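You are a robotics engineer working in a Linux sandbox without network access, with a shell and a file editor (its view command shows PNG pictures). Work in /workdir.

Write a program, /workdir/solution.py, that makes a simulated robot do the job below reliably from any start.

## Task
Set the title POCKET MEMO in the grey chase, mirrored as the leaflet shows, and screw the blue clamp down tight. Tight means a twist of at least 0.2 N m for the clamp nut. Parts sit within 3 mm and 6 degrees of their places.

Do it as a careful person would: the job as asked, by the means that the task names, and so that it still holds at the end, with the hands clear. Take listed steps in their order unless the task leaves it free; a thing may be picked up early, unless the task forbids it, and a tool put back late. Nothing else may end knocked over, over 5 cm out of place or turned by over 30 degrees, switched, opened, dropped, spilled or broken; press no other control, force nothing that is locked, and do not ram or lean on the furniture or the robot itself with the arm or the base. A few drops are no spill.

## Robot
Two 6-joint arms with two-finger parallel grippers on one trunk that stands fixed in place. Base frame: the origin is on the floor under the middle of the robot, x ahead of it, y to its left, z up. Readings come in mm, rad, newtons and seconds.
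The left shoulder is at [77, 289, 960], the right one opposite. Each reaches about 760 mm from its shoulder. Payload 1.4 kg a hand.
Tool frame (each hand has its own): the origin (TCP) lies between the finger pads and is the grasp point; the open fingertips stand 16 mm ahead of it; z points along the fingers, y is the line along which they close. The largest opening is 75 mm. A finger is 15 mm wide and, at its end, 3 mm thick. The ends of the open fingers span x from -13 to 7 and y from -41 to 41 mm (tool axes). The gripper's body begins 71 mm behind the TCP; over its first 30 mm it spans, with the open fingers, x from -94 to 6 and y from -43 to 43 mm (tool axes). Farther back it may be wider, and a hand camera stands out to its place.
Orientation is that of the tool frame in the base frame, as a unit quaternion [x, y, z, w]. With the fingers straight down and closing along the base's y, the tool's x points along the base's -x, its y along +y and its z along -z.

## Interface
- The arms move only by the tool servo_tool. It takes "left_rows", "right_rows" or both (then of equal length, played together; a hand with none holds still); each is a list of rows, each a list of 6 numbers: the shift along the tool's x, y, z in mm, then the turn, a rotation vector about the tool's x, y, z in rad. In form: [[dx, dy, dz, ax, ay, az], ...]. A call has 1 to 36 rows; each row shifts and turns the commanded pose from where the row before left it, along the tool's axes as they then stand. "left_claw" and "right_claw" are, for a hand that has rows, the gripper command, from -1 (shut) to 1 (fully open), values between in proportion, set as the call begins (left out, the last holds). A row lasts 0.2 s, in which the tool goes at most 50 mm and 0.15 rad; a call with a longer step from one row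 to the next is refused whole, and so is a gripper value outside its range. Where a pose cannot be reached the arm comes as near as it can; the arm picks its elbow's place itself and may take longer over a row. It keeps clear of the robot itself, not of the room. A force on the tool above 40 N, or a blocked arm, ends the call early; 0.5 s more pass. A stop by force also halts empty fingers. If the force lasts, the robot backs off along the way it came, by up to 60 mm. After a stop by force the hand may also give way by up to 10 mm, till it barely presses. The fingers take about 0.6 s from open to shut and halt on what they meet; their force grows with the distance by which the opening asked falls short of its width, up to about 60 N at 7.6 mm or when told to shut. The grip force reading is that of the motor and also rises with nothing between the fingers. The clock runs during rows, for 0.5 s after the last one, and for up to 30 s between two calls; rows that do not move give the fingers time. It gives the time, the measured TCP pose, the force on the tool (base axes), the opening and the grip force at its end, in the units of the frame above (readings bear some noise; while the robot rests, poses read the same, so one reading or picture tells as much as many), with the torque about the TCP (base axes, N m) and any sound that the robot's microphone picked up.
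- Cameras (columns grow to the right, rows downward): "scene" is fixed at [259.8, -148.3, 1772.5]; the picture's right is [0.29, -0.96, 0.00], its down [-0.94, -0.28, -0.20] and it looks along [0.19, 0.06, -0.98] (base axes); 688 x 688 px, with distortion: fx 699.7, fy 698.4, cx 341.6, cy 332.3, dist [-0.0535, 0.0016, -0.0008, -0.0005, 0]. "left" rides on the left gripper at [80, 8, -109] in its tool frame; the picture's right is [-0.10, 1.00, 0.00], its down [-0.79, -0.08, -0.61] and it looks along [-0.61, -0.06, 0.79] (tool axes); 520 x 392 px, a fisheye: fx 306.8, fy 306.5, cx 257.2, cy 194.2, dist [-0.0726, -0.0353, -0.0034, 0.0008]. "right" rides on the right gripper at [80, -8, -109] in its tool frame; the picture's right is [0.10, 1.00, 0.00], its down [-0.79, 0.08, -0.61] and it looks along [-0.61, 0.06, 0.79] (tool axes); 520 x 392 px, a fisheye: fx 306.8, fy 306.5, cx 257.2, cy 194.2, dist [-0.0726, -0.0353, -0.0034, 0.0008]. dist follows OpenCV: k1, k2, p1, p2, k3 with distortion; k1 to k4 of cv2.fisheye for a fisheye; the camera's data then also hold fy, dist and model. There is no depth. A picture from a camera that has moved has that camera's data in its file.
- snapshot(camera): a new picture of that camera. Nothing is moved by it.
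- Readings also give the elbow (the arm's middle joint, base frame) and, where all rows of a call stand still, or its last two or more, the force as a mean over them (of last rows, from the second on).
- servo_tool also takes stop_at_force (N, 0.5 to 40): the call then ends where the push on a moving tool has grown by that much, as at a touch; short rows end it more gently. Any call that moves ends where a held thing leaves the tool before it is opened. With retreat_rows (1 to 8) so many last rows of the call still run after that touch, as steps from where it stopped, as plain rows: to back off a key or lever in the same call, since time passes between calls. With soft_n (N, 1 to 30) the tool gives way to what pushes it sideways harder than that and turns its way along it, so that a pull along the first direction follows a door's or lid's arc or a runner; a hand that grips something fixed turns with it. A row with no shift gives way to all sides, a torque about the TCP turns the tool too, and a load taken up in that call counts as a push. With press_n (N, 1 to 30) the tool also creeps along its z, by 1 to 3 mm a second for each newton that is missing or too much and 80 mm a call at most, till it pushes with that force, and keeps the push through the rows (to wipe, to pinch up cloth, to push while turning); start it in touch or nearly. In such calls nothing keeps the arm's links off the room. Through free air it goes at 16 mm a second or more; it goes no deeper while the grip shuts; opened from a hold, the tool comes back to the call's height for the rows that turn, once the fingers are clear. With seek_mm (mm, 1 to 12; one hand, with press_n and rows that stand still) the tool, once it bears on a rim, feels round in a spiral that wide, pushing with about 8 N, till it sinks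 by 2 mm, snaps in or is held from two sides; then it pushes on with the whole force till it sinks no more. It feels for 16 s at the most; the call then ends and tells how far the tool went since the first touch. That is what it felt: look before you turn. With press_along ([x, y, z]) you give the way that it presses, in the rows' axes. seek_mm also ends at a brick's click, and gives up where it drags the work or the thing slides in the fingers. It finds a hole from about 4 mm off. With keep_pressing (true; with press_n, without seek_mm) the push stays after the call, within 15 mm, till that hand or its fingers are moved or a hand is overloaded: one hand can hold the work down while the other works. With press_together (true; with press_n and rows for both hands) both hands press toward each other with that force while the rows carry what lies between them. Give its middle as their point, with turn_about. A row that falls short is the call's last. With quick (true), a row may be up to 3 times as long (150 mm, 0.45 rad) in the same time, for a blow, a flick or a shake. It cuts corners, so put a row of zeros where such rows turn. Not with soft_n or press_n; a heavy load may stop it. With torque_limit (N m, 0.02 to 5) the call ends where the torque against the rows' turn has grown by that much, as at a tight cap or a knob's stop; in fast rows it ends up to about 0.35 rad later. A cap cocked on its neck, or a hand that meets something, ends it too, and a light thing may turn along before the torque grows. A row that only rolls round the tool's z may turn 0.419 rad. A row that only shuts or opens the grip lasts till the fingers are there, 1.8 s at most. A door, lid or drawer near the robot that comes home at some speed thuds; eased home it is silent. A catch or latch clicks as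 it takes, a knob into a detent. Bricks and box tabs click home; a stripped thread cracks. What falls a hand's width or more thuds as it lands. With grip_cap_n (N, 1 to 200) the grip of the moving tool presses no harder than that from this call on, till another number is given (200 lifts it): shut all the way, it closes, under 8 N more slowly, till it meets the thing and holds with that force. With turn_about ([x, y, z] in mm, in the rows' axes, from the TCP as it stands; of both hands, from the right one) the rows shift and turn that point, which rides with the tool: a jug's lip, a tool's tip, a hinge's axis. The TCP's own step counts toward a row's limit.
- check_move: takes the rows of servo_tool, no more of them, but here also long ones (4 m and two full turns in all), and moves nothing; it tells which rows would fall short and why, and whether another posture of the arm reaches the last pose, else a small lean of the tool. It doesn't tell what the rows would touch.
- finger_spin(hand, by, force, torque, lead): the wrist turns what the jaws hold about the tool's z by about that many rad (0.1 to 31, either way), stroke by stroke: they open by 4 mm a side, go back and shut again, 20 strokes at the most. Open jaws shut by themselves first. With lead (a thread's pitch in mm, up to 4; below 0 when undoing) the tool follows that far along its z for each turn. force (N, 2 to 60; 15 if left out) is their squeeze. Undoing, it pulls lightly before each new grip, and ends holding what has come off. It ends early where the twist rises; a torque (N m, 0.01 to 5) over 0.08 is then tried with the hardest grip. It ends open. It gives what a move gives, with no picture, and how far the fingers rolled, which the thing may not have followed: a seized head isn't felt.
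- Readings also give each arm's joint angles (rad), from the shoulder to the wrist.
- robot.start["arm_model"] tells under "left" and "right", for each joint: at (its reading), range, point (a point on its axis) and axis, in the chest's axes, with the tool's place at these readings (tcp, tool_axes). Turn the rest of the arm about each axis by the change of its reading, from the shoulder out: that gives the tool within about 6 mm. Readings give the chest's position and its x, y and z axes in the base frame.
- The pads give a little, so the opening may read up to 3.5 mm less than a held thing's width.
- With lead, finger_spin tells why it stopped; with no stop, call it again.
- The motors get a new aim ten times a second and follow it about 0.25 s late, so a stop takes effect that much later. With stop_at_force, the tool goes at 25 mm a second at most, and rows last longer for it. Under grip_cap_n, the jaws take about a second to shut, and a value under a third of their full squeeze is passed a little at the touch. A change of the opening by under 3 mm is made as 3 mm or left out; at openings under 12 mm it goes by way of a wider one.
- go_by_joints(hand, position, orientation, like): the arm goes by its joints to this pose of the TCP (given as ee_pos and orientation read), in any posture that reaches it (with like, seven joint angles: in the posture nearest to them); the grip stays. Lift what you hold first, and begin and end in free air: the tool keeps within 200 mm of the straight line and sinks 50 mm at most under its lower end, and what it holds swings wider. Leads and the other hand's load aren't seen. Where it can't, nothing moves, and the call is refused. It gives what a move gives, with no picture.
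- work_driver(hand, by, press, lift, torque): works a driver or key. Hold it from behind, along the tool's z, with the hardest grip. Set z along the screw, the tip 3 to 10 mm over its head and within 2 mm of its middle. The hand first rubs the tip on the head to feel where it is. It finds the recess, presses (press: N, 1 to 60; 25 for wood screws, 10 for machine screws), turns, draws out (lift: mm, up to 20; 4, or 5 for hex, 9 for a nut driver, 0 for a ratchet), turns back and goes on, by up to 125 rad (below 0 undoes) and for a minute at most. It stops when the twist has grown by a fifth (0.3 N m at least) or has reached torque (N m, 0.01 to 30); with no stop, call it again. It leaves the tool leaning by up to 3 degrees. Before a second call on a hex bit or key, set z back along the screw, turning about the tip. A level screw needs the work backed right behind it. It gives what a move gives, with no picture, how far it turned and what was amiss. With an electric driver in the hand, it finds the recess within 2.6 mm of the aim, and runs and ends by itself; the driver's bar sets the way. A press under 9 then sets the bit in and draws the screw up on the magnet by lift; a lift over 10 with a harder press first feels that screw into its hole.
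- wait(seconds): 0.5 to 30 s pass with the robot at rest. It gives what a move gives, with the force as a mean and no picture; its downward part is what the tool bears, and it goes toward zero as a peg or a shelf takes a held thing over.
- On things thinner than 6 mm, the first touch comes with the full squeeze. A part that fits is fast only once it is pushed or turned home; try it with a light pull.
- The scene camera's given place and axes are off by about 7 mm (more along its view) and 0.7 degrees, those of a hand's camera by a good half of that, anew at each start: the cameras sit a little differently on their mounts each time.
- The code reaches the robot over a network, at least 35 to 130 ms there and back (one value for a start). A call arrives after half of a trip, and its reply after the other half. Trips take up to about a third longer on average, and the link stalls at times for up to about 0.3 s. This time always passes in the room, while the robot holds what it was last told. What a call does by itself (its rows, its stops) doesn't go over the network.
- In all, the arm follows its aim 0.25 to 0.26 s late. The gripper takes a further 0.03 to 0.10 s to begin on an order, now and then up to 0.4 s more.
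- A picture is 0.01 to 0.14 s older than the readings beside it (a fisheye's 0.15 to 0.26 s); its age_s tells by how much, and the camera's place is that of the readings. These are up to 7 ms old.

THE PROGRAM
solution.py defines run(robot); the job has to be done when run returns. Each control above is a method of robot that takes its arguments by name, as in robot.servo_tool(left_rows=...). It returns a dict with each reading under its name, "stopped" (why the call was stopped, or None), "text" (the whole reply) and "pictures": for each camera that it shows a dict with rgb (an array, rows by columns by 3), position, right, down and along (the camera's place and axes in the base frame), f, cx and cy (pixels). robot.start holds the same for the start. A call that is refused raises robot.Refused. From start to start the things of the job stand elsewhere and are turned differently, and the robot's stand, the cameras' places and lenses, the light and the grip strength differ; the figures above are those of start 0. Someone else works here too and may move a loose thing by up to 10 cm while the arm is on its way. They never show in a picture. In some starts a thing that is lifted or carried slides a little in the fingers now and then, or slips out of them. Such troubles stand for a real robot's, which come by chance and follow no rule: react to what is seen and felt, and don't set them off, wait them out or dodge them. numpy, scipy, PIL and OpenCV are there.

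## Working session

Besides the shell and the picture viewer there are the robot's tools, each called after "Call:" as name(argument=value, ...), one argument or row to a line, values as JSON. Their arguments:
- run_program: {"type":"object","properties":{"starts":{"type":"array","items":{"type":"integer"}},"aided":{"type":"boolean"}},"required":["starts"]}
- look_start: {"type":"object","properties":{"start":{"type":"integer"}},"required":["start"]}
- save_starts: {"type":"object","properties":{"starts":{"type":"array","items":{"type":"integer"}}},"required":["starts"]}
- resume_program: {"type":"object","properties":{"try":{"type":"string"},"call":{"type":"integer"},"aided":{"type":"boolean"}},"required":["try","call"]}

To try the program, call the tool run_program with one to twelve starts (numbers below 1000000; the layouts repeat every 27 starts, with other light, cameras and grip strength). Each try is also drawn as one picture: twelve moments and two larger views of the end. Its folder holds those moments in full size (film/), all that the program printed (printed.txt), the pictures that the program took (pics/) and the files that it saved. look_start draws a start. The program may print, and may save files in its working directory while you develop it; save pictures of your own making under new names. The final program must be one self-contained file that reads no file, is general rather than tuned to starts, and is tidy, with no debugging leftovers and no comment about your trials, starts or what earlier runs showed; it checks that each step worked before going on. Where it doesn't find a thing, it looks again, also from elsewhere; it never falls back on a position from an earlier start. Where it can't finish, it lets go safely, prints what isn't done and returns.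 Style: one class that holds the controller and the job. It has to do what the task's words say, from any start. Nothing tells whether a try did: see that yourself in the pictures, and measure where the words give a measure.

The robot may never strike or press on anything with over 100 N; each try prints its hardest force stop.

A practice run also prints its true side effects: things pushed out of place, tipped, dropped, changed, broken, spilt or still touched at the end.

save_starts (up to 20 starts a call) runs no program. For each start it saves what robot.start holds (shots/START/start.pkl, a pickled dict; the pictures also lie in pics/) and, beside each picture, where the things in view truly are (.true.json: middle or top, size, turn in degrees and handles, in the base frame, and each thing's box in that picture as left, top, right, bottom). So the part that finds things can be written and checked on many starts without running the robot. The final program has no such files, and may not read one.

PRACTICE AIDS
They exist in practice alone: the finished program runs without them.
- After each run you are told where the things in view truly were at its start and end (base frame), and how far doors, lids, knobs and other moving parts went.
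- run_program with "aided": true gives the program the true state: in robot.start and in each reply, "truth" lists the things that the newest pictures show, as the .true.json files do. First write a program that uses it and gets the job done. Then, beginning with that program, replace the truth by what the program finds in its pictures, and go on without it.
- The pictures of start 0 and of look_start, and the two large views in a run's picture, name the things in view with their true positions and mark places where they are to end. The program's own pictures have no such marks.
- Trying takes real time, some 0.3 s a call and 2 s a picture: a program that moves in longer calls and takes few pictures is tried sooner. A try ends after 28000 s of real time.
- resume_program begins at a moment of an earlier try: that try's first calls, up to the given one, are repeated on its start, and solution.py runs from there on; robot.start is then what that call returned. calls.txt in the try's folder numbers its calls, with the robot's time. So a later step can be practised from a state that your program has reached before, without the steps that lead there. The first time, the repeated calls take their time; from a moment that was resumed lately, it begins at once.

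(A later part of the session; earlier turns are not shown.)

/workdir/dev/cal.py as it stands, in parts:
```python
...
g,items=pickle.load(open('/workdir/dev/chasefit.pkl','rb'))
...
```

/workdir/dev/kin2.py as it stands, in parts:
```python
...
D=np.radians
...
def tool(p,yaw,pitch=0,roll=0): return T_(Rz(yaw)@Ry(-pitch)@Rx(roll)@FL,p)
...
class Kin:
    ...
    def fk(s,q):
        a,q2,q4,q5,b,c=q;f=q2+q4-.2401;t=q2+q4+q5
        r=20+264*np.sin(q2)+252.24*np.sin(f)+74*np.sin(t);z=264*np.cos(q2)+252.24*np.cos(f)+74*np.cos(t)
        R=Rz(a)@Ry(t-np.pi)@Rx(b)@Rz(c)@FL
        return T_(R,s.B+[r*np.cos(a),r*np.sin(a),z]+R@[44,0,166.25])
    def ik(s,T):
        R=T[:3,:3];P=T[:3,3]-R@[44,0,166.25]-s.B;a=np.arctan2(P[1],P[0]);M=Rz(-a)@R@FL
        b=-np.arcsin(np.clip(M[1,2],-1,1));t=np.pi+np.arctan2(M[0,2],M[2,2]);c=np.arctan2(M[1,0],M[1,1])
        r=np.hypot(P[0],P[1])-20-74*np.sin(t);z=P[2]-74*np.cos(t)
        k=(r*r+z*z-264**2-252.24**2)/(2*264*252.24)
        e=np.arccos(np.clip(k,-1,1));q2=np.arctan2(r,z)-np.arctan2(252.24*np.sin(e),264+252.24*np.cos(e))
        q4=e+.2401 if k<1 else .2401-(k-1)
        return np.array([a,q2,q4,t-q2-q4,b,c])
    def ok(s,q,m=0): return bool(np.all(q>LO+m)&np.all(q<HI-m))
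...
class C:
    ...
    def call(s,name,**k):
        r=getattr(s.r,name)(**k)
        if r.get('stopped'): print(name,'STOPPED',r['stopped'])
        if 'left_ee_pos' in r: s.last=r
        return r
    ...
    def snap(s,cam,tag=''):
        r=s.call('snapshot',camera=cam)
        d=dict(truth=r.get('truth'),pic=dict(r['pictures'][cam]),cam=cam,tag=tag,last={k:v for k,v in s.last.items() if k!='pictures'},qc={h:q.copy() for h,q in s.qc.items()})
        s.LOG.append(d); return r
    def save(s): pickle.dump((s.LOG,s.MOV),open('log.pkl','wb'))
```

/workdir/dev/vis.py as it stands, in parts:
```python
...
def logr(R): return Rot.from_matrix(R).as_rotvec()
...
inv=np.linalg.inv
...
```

View /workdir/v/a.png

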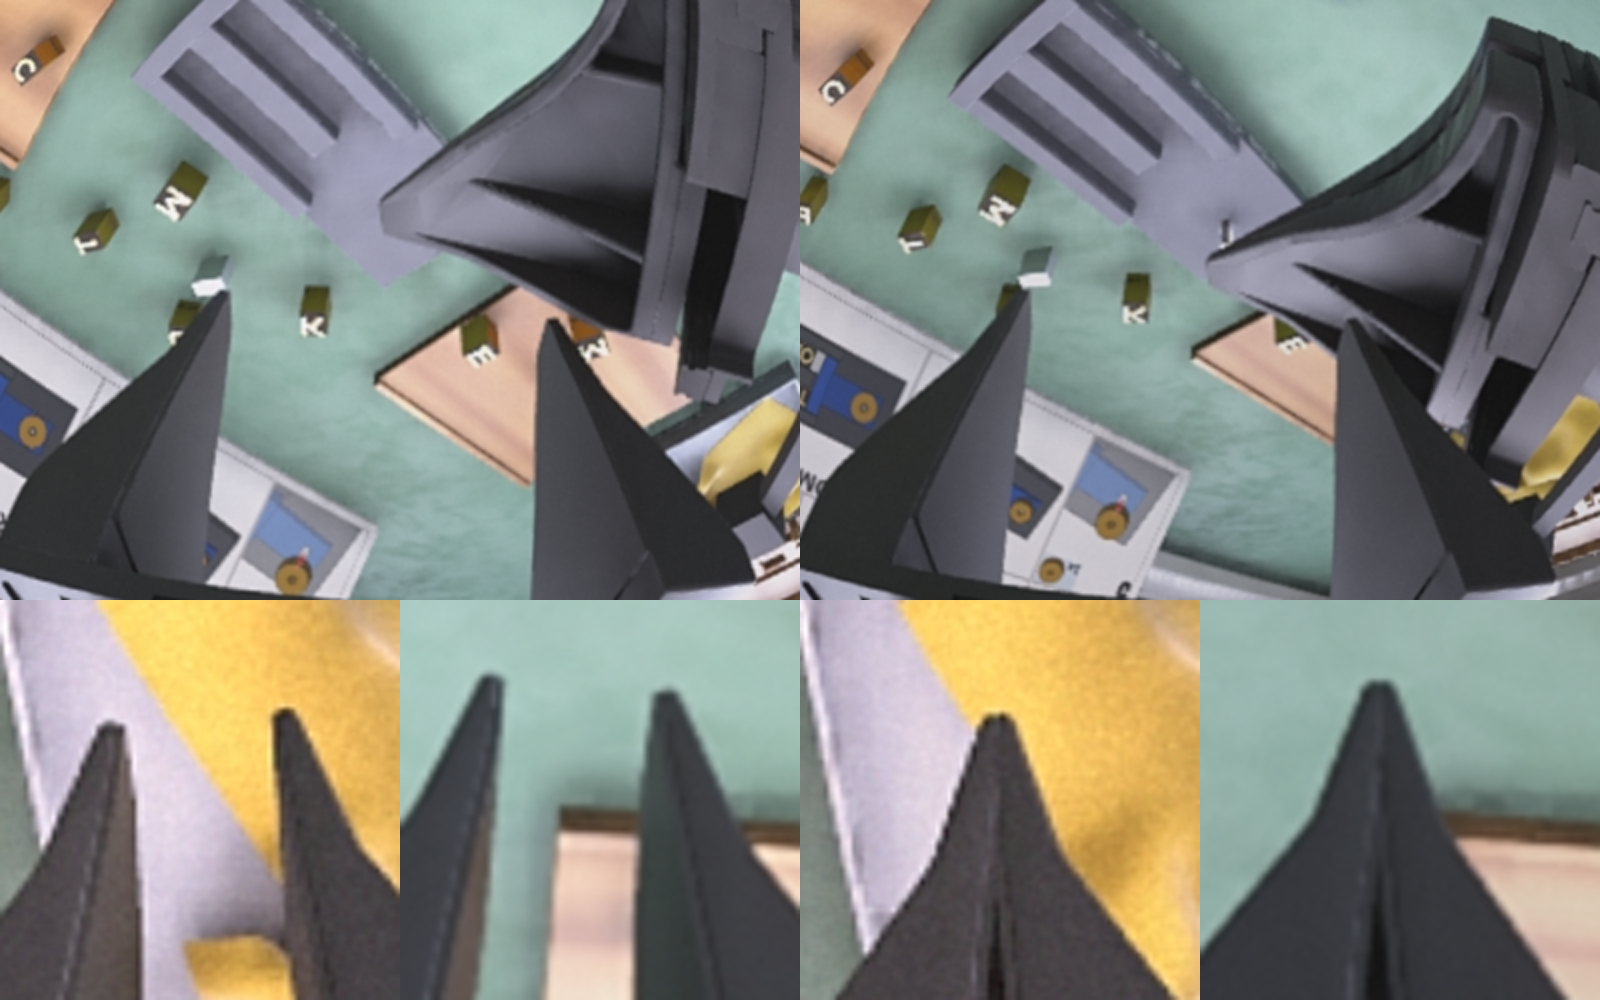

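View /workdir/v/b.png

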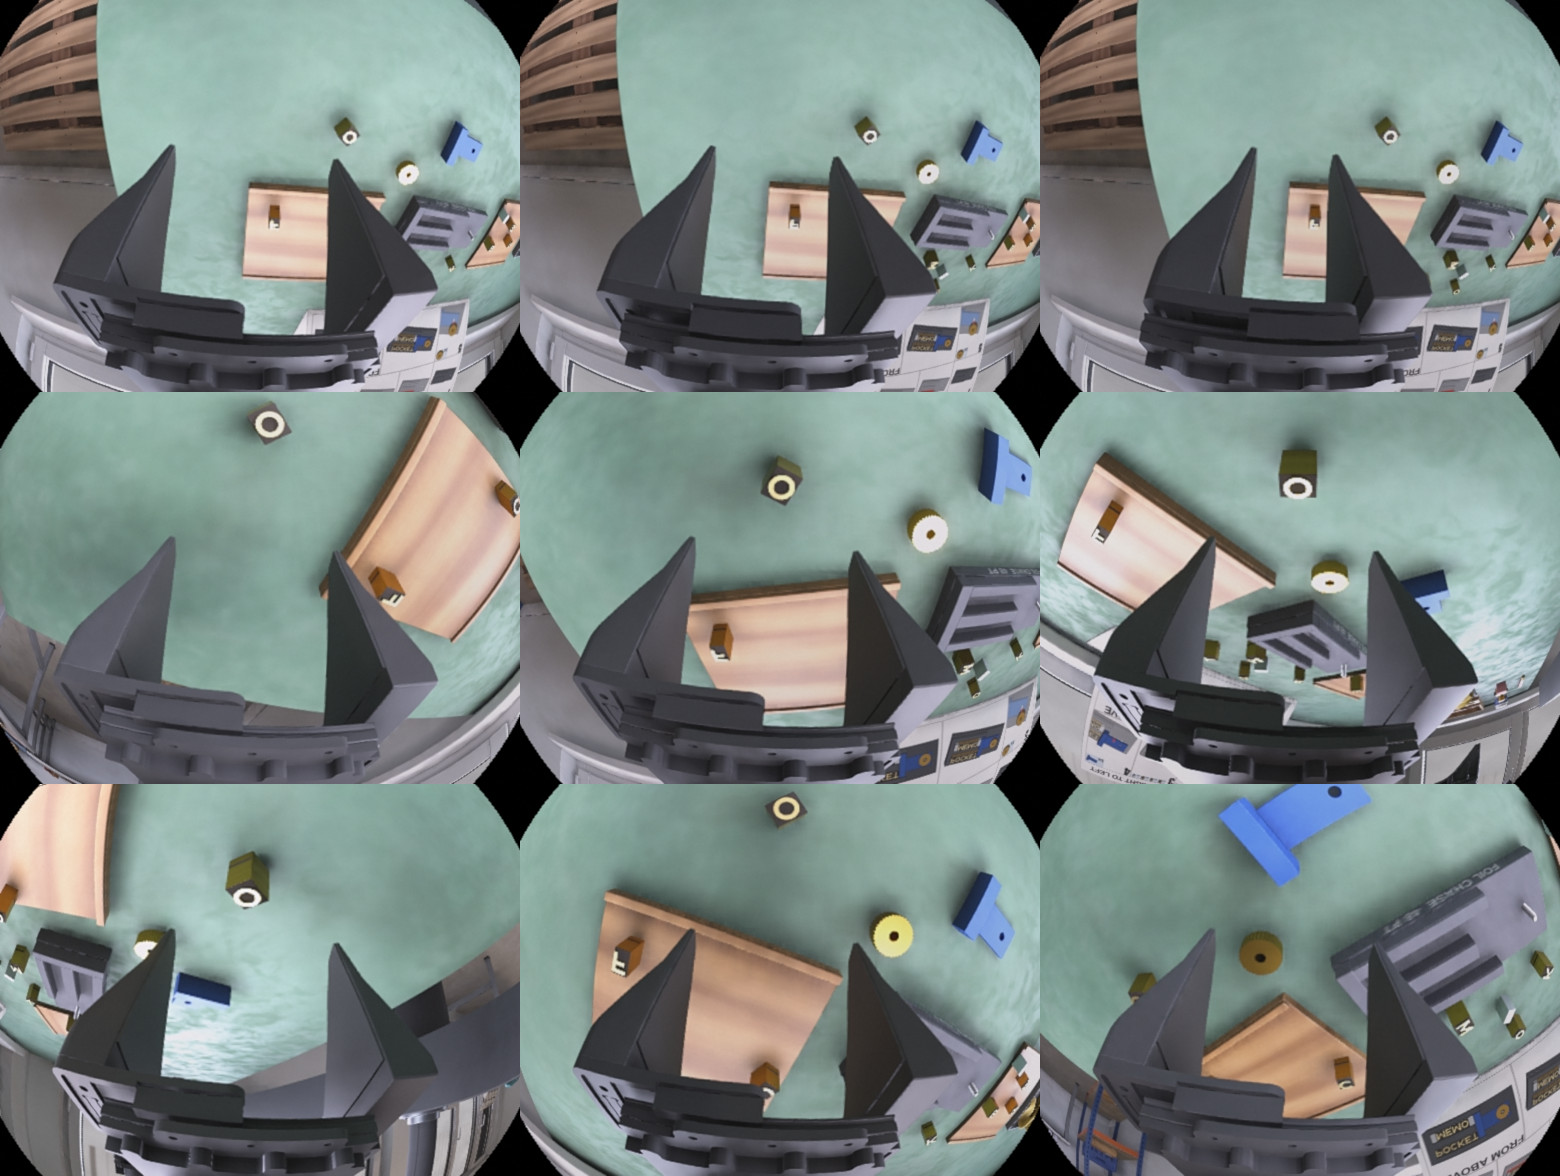

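View /workdir/v/c.png

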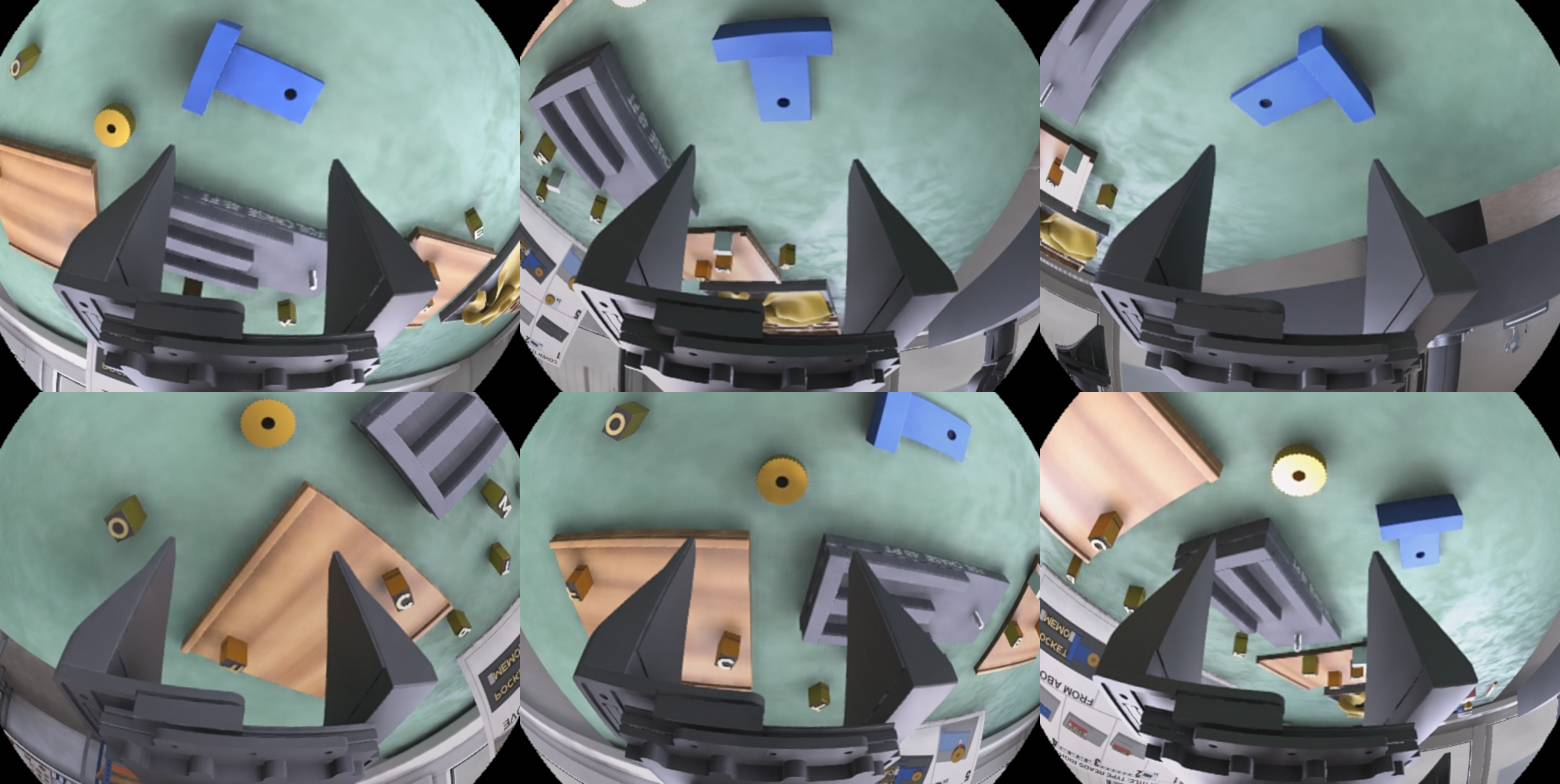

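```bash
cd /workdir; cat dev/cal.py dev/fitchase.py; python3 - <<'E'
import pickle,json
d=pickle.load(open('shots/38/start.pkl','rb')); print(d.keys()); print({k:(v if k!='rgb' else v.shape) for k,v in d['pictures']['right'].items()})
import glob
f=glob.glob('shots/38/**/*scene*.true.json',recursive=True);print(f)
for t in json.load(open(f[0])) if isinstance(json.load(open(f[0])),list) else json.load(open(f[0])).values(): print(t)
E
```

```text
import sys,pickle; sys.path.insert(0,'/workdir/dev')
from vis import *
from fitchase import *
from kin import Arm,J
from scipy.optimize import least_squares
g,items=pickle.load(open('/workdir/dev/chasefit.pkl','rb'))
B=boxes(g);I,_=edges(B,3)
np.set_printoptions(precision=2,suppress=True,linewidth=200)
W=T_(rv([0,0,np.radians(-96)]),[457,-21,740])
am=pickle.load(open('/workdir/shots/11/start.pkl','rb'))['arm_model']
def nomX(h):
    s=1 if h=='left' else -1
    return T_(Rot.from_matrix(np.array([[-.098*s,.995,0],[-.788,-.078*s,-.611],[-.608,-.06*s,.792]]).T).as_matrix(),[80.4,8*s,-108.7])
for run in ('004_start11','004_start38'):
  for h in ('left','right'):
    A=Arm(am[h]);X=nomX(h);its=[x for x in items if x['run']==run and x['h']==h and x['m']['ok'].sum()>300 and x['m']['score']>.65]
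    for x in its:
        Tr=x['v'].T@inv(X);x['q'],_=A.ik(Tr[:3,3],Tr[:3,:3],np.array(x['l']['last'][h+'_joint angles'])[J])
        p,R,Jm=A.fk(x['q'],True);x['Tr']=Tr
        # gravity torque of a mass near the wrist
        pw=p+R@[-43,0,-130];A_=Jm[3:].T;Jv=Jm[:3].T+np.cross(A_,pw-p);x['tau']=-Jv[:,2]/400
        P,_=epts(B,I[x['m']['ok']]);v=x['v'];uv=v.proj(ap(x['T'],P))
        Jp=np.array([((v.proj(ap(x['T']@dT(np.eye(6)[i]*.01),P))-uv)*x['m']['n']).sum(1)/.01 for i in range(6)]).T
        x['L']=np.linalg.cholesky(Jp.T@(Jp*x['m']['w'][:,None])/x['m']['w'].sum()).T
    def pred(z,x,mode):
        dq=z[6:12]+z[12:18]*x['tau']*(mode>0)
        p,R=A.fk(x['q']+np.radians(dq));Tt=T_(R,p)
        return inv(Tt@X@T_(rv(np.radians(z[3:6])),z[:3]))@W@T_(rv([0,0,np.radians(z[20])]),[z[18],z[19],0])
    def dev(z,x,mode):
        E=inv(x['T'])@pred(z,x,mode);return np.r_[E[:3,3],logr(E[:3,:3])*60]
    sig=np.r_[[3]*3,[.4]*3,[2]*6,[3]*6,.3,.3,.3]
    for mode in (0,1):
        f=lambda z:np.r_[np.concatenate([x['L']@dev(z,x,mode) for x in its]),z/sig*.5]
        z=least_squares(f,np.zeros(21),loss='soft_l1').x
        D=np.array([dev(z,x,mode) for x in its])
        print(run,h,len(its),'cam',z[:6],'dq',z[6:12],'flex',z[12:18],'\n    rms',D.std(0),'px',np.sqrt(np.mean([np.sum((x['L']@d)**2) for x,d in zip(its,D)])).round(2))
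    if len(sys.argv)>1:
      for x,d in zip(its,D):
        l=x['l']['last'];Tr=T_(Rot.from_quat(l[h+'_orientation']).as_matrix(),l[h+'_ee_pos'])
        print('     %.2f %d'%(x['m']['score'],x['m']['ok'].sum()),np.degrees(x['q']).round().astype(int),d,'px %.1f'%np.linalg.norm(x['L']@d),'moved %.1f'%np.linalg.norm(Tr[:3,3]-x['Tr'][:3,3]))
import sys,pickle; sys.path.insert(0,'/workdir/dev')
from vis import *
np.set_printoptions(precision=2,suppress=True,linewidth=200)
names='hb hr xw ym yi yo xs xm hm hw yw xo'.split()
g0=np.array([11.6,23.4,71.5,6.35,25.45,34.6,-20.3,-3.1,23.4,23.4,34.6,82])
def boxes(g):
    hb,hr,xw,ym,yi,yo,xs,xm,hm,hw,yw,xo=g
    return np.array([[[-83,-36,0],[83,36,hb]],[[xw,-yw,hb],[xo,yw,hw]],[[xs,yi,hb],[xw,yo,hr]],[[xs,-yo,hb],[xw,-yi,hr]],[[xm,-ym,hb],[xw,ym,hm]]],float)
def gripmask(views):
    S=np.array([cv2.GaussianBlur(v.rgb.astype(np.float32),(0,0),1) for v in views]); 
    gr=(S[...,1]-(S[...,0]+S[...,2])/2)/(S.mean(3)+20)
    m=(np.percentile(gr,100,axis=0)<.1).astype(np.uint8); m[:140]=0
    return cv2.dilate(m,np.ones((9,9)))>0
def gn(v,T,B,I,rngs,mask):
    P,D=epts(B,I)
    for rng in rngs:
        ok=~hidden(B,inv(T)[:3,3],P); Pc=ap(T,P); uv,n,L=normals(v,Pc,D@T[:3,:3].T)
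        ok&=inimg(v,uv)&(L>.5); u=np.clip(uv.round().astype(int),0,[v.w-1,v.h-1]); ok&=~mask[u[:,1],u[:,0]]
        if ok.sum()<30: return T,None
        off,g=search(v,uv[ok],n[ok],rng); w0=np.minimum(g/.08,1)*(g>.012)
        Jm=np.array([((v.proj(ap(T@dT(np.eye(6)[i]*.01),P[ok]))-uv[ok])*n[ok]).sum(1)/.01 for i in range(6)]).T
        d=np.zeros(6)
        for _ in range(5):
            r=off-Jm@d;w=w0/(1+(r/(.3*rng))**2)**2
            d=np.linalg.solve(Jm.T@(Jm*w[:,None])+np.eye(6)*.02*rng,Jm.T@(w*off))
        T=T@dT(d)
    return T,dict(ok=ok,n=n[ok],tgt=uv[ok]+n[ok]*off[:,None],w=w,r=r,score=(w0*(abs(r)<1)).sum()/ok.sum())
def dT(d): return T_(rv(d[3:]/60),d[:3])
def coarse(v,T,B,I,mask):
    P,D=epts(B,I);ok=~hidden(B,inv(T)[:3,3],P);P=P[ok];D=D[ok]
    im=cv2.GaussianBlur(v.img,(0,0),1.2);gx=cv2.Sobel(im,cv2.CV_32F,1,0)/8;gy=cv2.Sobel(im,cv2.CV_32F,0,1)/8;gx[mask]=0;gy[mask]=0
    best=[]
    for yaw in (-4,0,4):
      for dx in range(-18,19,3):
        for dy in range(-18,19,3):
            T2=T@T_(rv([0,0,np.radians(yaw)]),[dx,dy,0]);uv,n,L=normals(v,ap(T2,P),D@T2[:3,:3].T)
            a=v.sample(gx,uv[None])[0]*n[:,:1]+v.sample(gy,uv[None])[0]*n[:,1:]
            best.append(((np.minimum(np.linalg.norm(a,axis=1),.05)*inimg(v,uv)).sum(),T2))
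    best.sort(key=lambda x:-x[0]); return [b[1] for b in best[:5]]
if __name__=='__main__':
    B=boxes(g0);I,_=edges(B,3);Ic,_=edges(B,8)
    items=[]
    for run in ('004_start11','004_start38'):
        L,M=pickle.load(open(f'/workdir/runs/{run}/log.pkl','rb'))
        for h in ('left','right'):
            ls=[l for l in L if l['cam']==h];vs=[View(l['pic']) for l in ls];mask=gripmask(vs)
            W=T_(rv([0,0,np.radians(-96)]),[457,-21,740])
            for l,v in zip(ls,vs):
                res=[gn(v,T,B,I,(8,6,5,4,3,3,2,2),mask) for T in coarse(v,inv(v.T)@W,B,Ic,mask)]
                res=[r for r in res if r[1]]
                if not res: continue
                T,m=max(res,key=lambda r:r[1]['score'])
                items.append(dict(run=run,h=h,v=v,T=T,mask=mask,l=l,m=m))
    g=g0.copy()
    for it in range(int(sys.argv[1])):
        H=np.eye(len(g))*.5;b=np.zeros(len(g));B=boxes(g);I,_=edges(B,3)
        for x in items:
            v=x['v'];T,m=gn(v,x['T'],B,I,(3,2) if it<3 else (1.5,),x['mask'])
            if m is None: continue
            x['T']=T;x['m']=m
            if m['ok'].sum()<200 or m['score']<.3: continue
            Io=I[m['ok']];P,_=epts(B,Io);uv=v.proj(ap(T,P));n=m['n'];r=((m['tgt']-uv)*n).sum(1);w=m['w']
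            Jp=np.array([((v.proj(ap(T@dT(np.eye(6)[i]*.01),P))-uv)*n).sum(1)/.01 for i in range(6)]).T
            Jg=np.array([((v.proj(ap(T,epts(boxes(g+np.eye(len(g))[i]*.01),Io)[0]))-uv)*n).sum(1)/.01 for i in range(len(g))]).T
            K=np.linalg.solve(Jp.T@(Jp*w[:,None]),Jp.T*w);Jg=Jg-Jp@(K@Jg);r=r-Jp@(K@r)
            H+=Jg.T@(Jg*w[:,None]);b+=Jg.T@(w*r)
        g=g+np.linalg.solve(H,b)*float(sys.argv[2]);print(dict(zip(names,g.round(2).tolist())),np.mean([x['m']['score'] for x in items]))
    pickle.dump((g,items),open('/workdir/dev/chasefit.pkl','wb'))
    ims=[]
    for j in (44,47,66,74):
        x=items[j];im=big(x['v'].rgb,3);P,_=epts(B,I[x['m']['ok']]);dots(im,x['v'].proj(ap(x['T'],P)),3);ims.append(im[:750,300:1300])
    cv2.imwrite('/workdir/v/a.png',np.vstack([np.hstack(ims[:2]),np.hstack(ims[2:])]))
dict_keys(['stopped', 'text', 'clock', 'left_ee_pos', 'left_orientation', 'left_wrist_force', 'left_torque', 'left_grip_width', 'left_grasp_force', 'left_joint angles', 'left_elbow', 'right_ee_pos', 'right_orientation', 'right_wrist_force', 'right_torque', 'right_grip_width', 'right_grasp_force', 'right_joint angles', 'right_elbow', 'chest position', 'chest axes', 'pictures', 'arm_model'])
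{'position': array([ 222.4, -150.4, 1069.3]), 'right': array([-0.1048,  0.9944,  0.0109]), 'down': array([0.7861, 0.0761, 0.6134]), 'along': array([ 0.6092,  0.0729, -0.7897]), 'f': 306.8, 'cx': 257.2, 'cy': 194.2, 'fy': 306.5, 'dist': array([-0.0726, -0.0353, -0.0034,  0.0008]), 'model': 'fisheye', 'age_s': 0.193, 'rgb': (392, 520, 3)}
['shots/38/pics/000_scene.true.json']
0.0
[{'name': 'type chase', 'centre': [457.0, -21.0, 755.0], 'size': [166.0, 72.0, 30.0], 'yaw': -96.0, 'tilt': 0, 'foot_top_z': [740.0, 770.0], 'box': [306, 344, 411, 463]}, {'name': 'letter p block', 'centre': [602.0, -148.0, 752.0], 'size': [12.0, 17.0, 23.0], 'yaw': 110.0, 'tilt': 0, 'foot_top_z': [740.0, 763.0], 'box': [530, 388, 547, 408]}, {'name': 'letter o block', 'centre': [340.0, -211.0, 752.0], 'size': [14.0, 17.0, 23.0], 'yaw': 52.0, 'tilt': 0, 'foot_top_z': [740.0, 763.0]}, {'name': 'letter c block', 'centre': [504.0, -158.0, 760.0], 'size': [13.0, 17.0, 23.0], 'yaw': -113.0, 'tilt': 0, 'foot_top_z': [748.0, 771.0], 'box': [482, 455, 504, 474]}, {'name': 'letter k block', 'centre': [540.0, 44.0, 752.0], 'size': [13.0, 17.0, 23.0], 'yaw': -46.0, 'tilt': 0, 'foot_top_z': [740.0, 763.0], 'box': [375, 320, 388, 338]}, {'name': 'letter e block', 'centre': [376.0, 164.0, 752.0], 'size': [12.0, 17.0, 23.0], 'yaw': -38.0, 'tilt': 0, 'foot_top_z': [740.0, 763.0], 'box': [207, 351, 221, 370]}, {'name': 'letter t block', 'centre': [579.0, -79.0, 752.0], 'size': [12.0, 17.0, 23.0], 'yaw': -128.0, 'tilt': 0, 'foot_top_z': [740.0, 763.0], 'box': [471, 365, 489, 382]}, {'name': 'type spacer', 'centre': [560.0, -11.0, 750.0], 'size': [9.0, 17.0, 20.0], 'yaw': 55.0, 'tilt': 0, 'foot_top_z': [740.0, 760.0], 'box': [418, 340, 435, 354]}, {'name': 'letter m block', 'centre': [441.0, 150.0, 760.0], 'size': [16.0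, 17.0, 23.0], 'yaw': -16.0, 'tilt': 0, 'foot_top_z': [748.0, 771.0], 'box': [250, 315, 270, 339]}, {'name': 'letter e block', 'centre': [488.0, 114.0, 760.0], 'size': [12.0, 17.0, 23.0], 'yaw': -96.0, 'tilt': 0, 'foot_top_z': [748.0, 771.0], 'box': [300, 309, 318, 331]}, {'name': 'letter m block', 'centre': [526.0, -53.0, 752.0], 'size': [16.0, 17.0, 23.0], 'yaw': 0.0, 'tilt': 0, 'foot_top_z': [740.0, 763.0], 'box': [424, 380, 446, 402]}, {'name': 'letter o block', 'centre': [601.0, -4.0, 752.0], 'size': [14.0, 17.0, 23.0], 'yaw': -57.0, 'tilt': 0, 'foot_top_z': [740.0, 763.0], 'box': [437, 309, 452, 330]}, {'name': 'type spacer', 'centre': [425.0, 108.0, 758.0], 'size': [9.0, 17.0, 20.0], 'yaw': 74.0, 'tilt': 0, 'foot_top_z': [748.0, 768.0], 'box': [266, 352, 284, 369]}, {'name': 'line clamp', 'centre': [334.0, -49.0, 750.0], 'size': [64.0, 48.0, 20.0], 'yaw': -97.0, 'tilt': 0, 'foot_top_z': [740.0, 760.0], 'box': [293, 481, 334, 526]}, {'name': 'clamp nut', 'centre': [379.0, -126.0, 746.0], 'size': [26.0, 26.0, 13.0], 'yaw': 21.0, 'tilt': 0, 'foot_top_z': [740.0, 753.0]}, {'name': 'letter f block', 'centre': [447.0, -268.0, 760.0], 'size': [11.0, 17.0, 23.0], 'yaw': -90.0, 'tilt': 0, 'foot_top_z': [748.0, 771.0], 'box': [525, 561, 546, 579]}]
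```

```bash
cd /workdir; cat > solution.py <<'E'
import sys; sys.path.insert(0,'/workdir/dev')
from kin2 import *
ROWS=[(270,880,-10),(380,880,-5),(450,860,5),(520,860,15),(570,860,25)]
def pose(c,h,az,r,z,pit,roll=0):
    K=c.k[h];a=-K.sg*D(az)
    return K.ik(tool([60+r*np.cos(a),K.B[1]+r*np.sin(a),z],a-K.sg*D(roll),D(pit)))
def both(c,Q):
    for n in range(2,34):
        R={}
        for h,q in Q.items():
            Ts=[c.k[h].fk(c.qc[h]+(q-c.qc[h])*i/n) for i in range(n+1)];E=[inv(a)@b for a,b in zip(Ts,Ts[1:])]
            R[h+'_rows']=[np.r_[e[:3,3],logr(e[:3,:3])].tolist() for e in E]+[[0]*6]*2
        A=np.array(list(R.values()))
        if np.linalg.norm(A[...,:3],axis=2).max()<40 and np.linalg.norm(A[...,3:],axis=2).max()<.14: break
    c.call('servo_tool',**R);c.qc.update(Q)
def run(robot):
    c=C(robot);K=c.k
    outer=[(-8,)+r for r in ROWS[::-1]]+[(0,400,860,0,-85)];inner=[(40,)+ROWS[0],(38,)+ROWS[1],(35,)+ROWS[2],(32,)+ROWS[3],(27,)+ROWS[4],(20,480,850,0,85)]
    seq={'left':outer+inner,'right':inner+outer}
    for i in range(12):
        Q={h:pose(c,h,*seq[h][i]) for h in K}
        for h in K: assert K[h].ok(Q[h]),(h,i,Q[h])
        both(c,Q)
        for h in K: c.snap(h,'survey')
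    c.LOG[0]['truth0']=robot.start.get('truth')
    c.save()
E
python3 - <<'E'
import sys; sys.path.insert(0,'/workdir')
from solution import *
class R: pass
import pickle
r=R();r.start=pickle.load(open('shots/38/start.pkl','rb'));c=C(r)
outer=[(-8,)+r for r in ROWS[::-1]]+[(0,400,860,0,-85)];inner=[(40,)+ROWS[0],(38,)+ROWS[1],(35,)+ROWS[2],(32,)+ROWS[3],(27,)+ROWS[4],(20,480,850,0,85)]
for s in outer+inner:
    q=pose(c,'right',*s);print(s,q.round(2),c.k['right'].ok(q),c.k['right'].fk(q)[:3,3].round())
for i in range(27):
    s=pickle.load(open(f'shots/{i}/start.pkl','rb'));print(i,s['left_ee_pos'],s['right_ee_pos'],s['chest position'])
E
```

```text
(-8, 570, 860, 25) [-0.14  1.11  0.62  0.97 -0.   -0.  ] True [ 624. -379.  860.]
(-8, 520, 860, 15) [-0.14  1.04  0.72  1.11 -0.   -0.  ] True [ 575. -372.  860.]
(-8, 450, 860, 5) [-0.14  0.87  1.05  1.14 -0.   -0.  ] True [ 506. -363.  860.]
(-8, 380, 880, -5) [-0.14  0.73  1.25  1.25 -0.    0.  ] True [ 436. -353.  880.]
(-8, 270, 880, -10) [-0.14  0.39  1.8   1.12 -0.    0.  ] True [ 327. -338.  880.]
(0, 400, 860, 0, -85) [-0.11  0.59  1.54  1.01 -0.   -1.38] True [ 460. -300.  860.]
(40, 270, 880, -10) [0.7  0.39 1.8  1.12 0.   0.  ] True [ 267. -126.  880.]
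(38, 380, 880, -5) [ 0.66  0.73  1.25  1.25  0.   -0.  ] True [359. -66. 880.]
(35, 450, 860, 5) [ 0.61  0.87  1.05  1.14  0.   -0.  ] True [429. -42. 860.]
(32, 520, 860, 15) [0.56 1.04 0.72 1.11 0.   0.  ] True [501. -24. 860.]
(27, 570, 860, 25) [ 0.47  1.11  0.62  0.97  0.   -0.  ] True [568. -41. 860.]
(20, 480, 850, 0, 85) [ 0.44  0.95  0.95  1.24 -0.    1.39] True [ 511. -136.  850.]
0 [316.4, 113.0, 959.8] [286.5, -563.0, 960.7] [-0.1, 0.1, 960.0]
1 [288.2, 167.6, 992.3] [310.4, -119.1, 959.8] [0.0, -0.0, 960.1]
2 [280.4, 433.6, 958.7] [353.6, -173.1, 960.9] [-0.1, -0.1, 959.8]
3 [317.5, 111.1, 961.3] [348.0, -184.4, 960.6] [-0.1, -0.1, 960.0]
4 [282.8, 435.5, 957.5] [325.4, -223.2, 960.6] [0.2, -0.0, 959.9]
5 [300.6, 142.1, 961.7] [316.9, -102.3, 961.1] [-0.1, 0.1, 960.0]
6 [331.2, 214.9, 960.0] [264.1, -57.5, 961.6] [0.2, -0.0, 960.0]
7 [284.4, 428.9, 959.2] [291.2, -161.6, 1016.2] [-0.0, 0.0, 960.0]
8 [259.9, 75.3, 1008.4] [302.3, -133.7, 1005.2] [-0.2, 0.2, 960.1]
9 [304.1, 387.5, 957.0] [273.9, -283.7, 959.5] [-0.0, -0.0, 959.9]
10 [303.4, 384.2, 958.8] [336.5, -297.9, 960.5] [-0.1, -0.1, 960.0]
11 [250.7, 107.6, 1019.2] [365.3, -204.3, 959.8] [-0.1, 0.1, 959.9]
12 [281.7, 178.1, 1013.9] [260.5, -73.9, 1003.6] [0.1, 0.1, 959.9]
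13 [263.6, 461.5, 1020.8] [301.0, -144.4, 1025.9] [0.1, 0.0, 960.1]
14 [318.7, 93.0, 960.3] [325.4, -222.3, 1005.5] [-0.2, -0.1, 959.9]
15 [304.1, 136.0, 997.5] [353.9, -173.0, 959.6] [0.1, -0.0, 960.1]
16 [267.8, 60.1, 960.9] [346.4, -186.0, 960.6] [0.0, 0.1, 960.1]
17 [272.8, 447.7, 958.3] [348.9, -182.7, 961.2] [0.0, -0.1, 959.9]
18 [325.9, 81.5, 959.8] [361.5, -314.6, 959.5] [0.0, -0.0, 960.0]
19 [350.1, 179.1, 961.0] [319.2, -91.8, 960.9] [-0.0, -0.0, 959.9]
20 [289.8, 419.0, 957.4] [326.9, -219.5, 960.6] [0.1, 0.1, 959.9]
21 [285.7, 421.6, 956.9] [342.6, -196.8, 959.6] [-0.1, -0.0, 959.9]
22 [285.8, 171.0, 1004.5] [309.5, -120.2, 960.5] [-0.0, 0.1, 960.1]
23 [292.6, 157.8, 1026.5] [259.7, -83.3, 999.2] [-0.2, 0.1, 959.9]
24 [311.0, 117.1, 998.6] [337.4, -202.5, 983.4] [0.1, 0.1, 960.0]
25 [322.9, 227.0, 986.1] [314.3, -108.4, 984.4] [0.0, -0.1, 960.0]
26 [291.9, 161.5, 994.8] [304.9, -130.7, 960.7] [-0.1, 0.0, 959.8]
```

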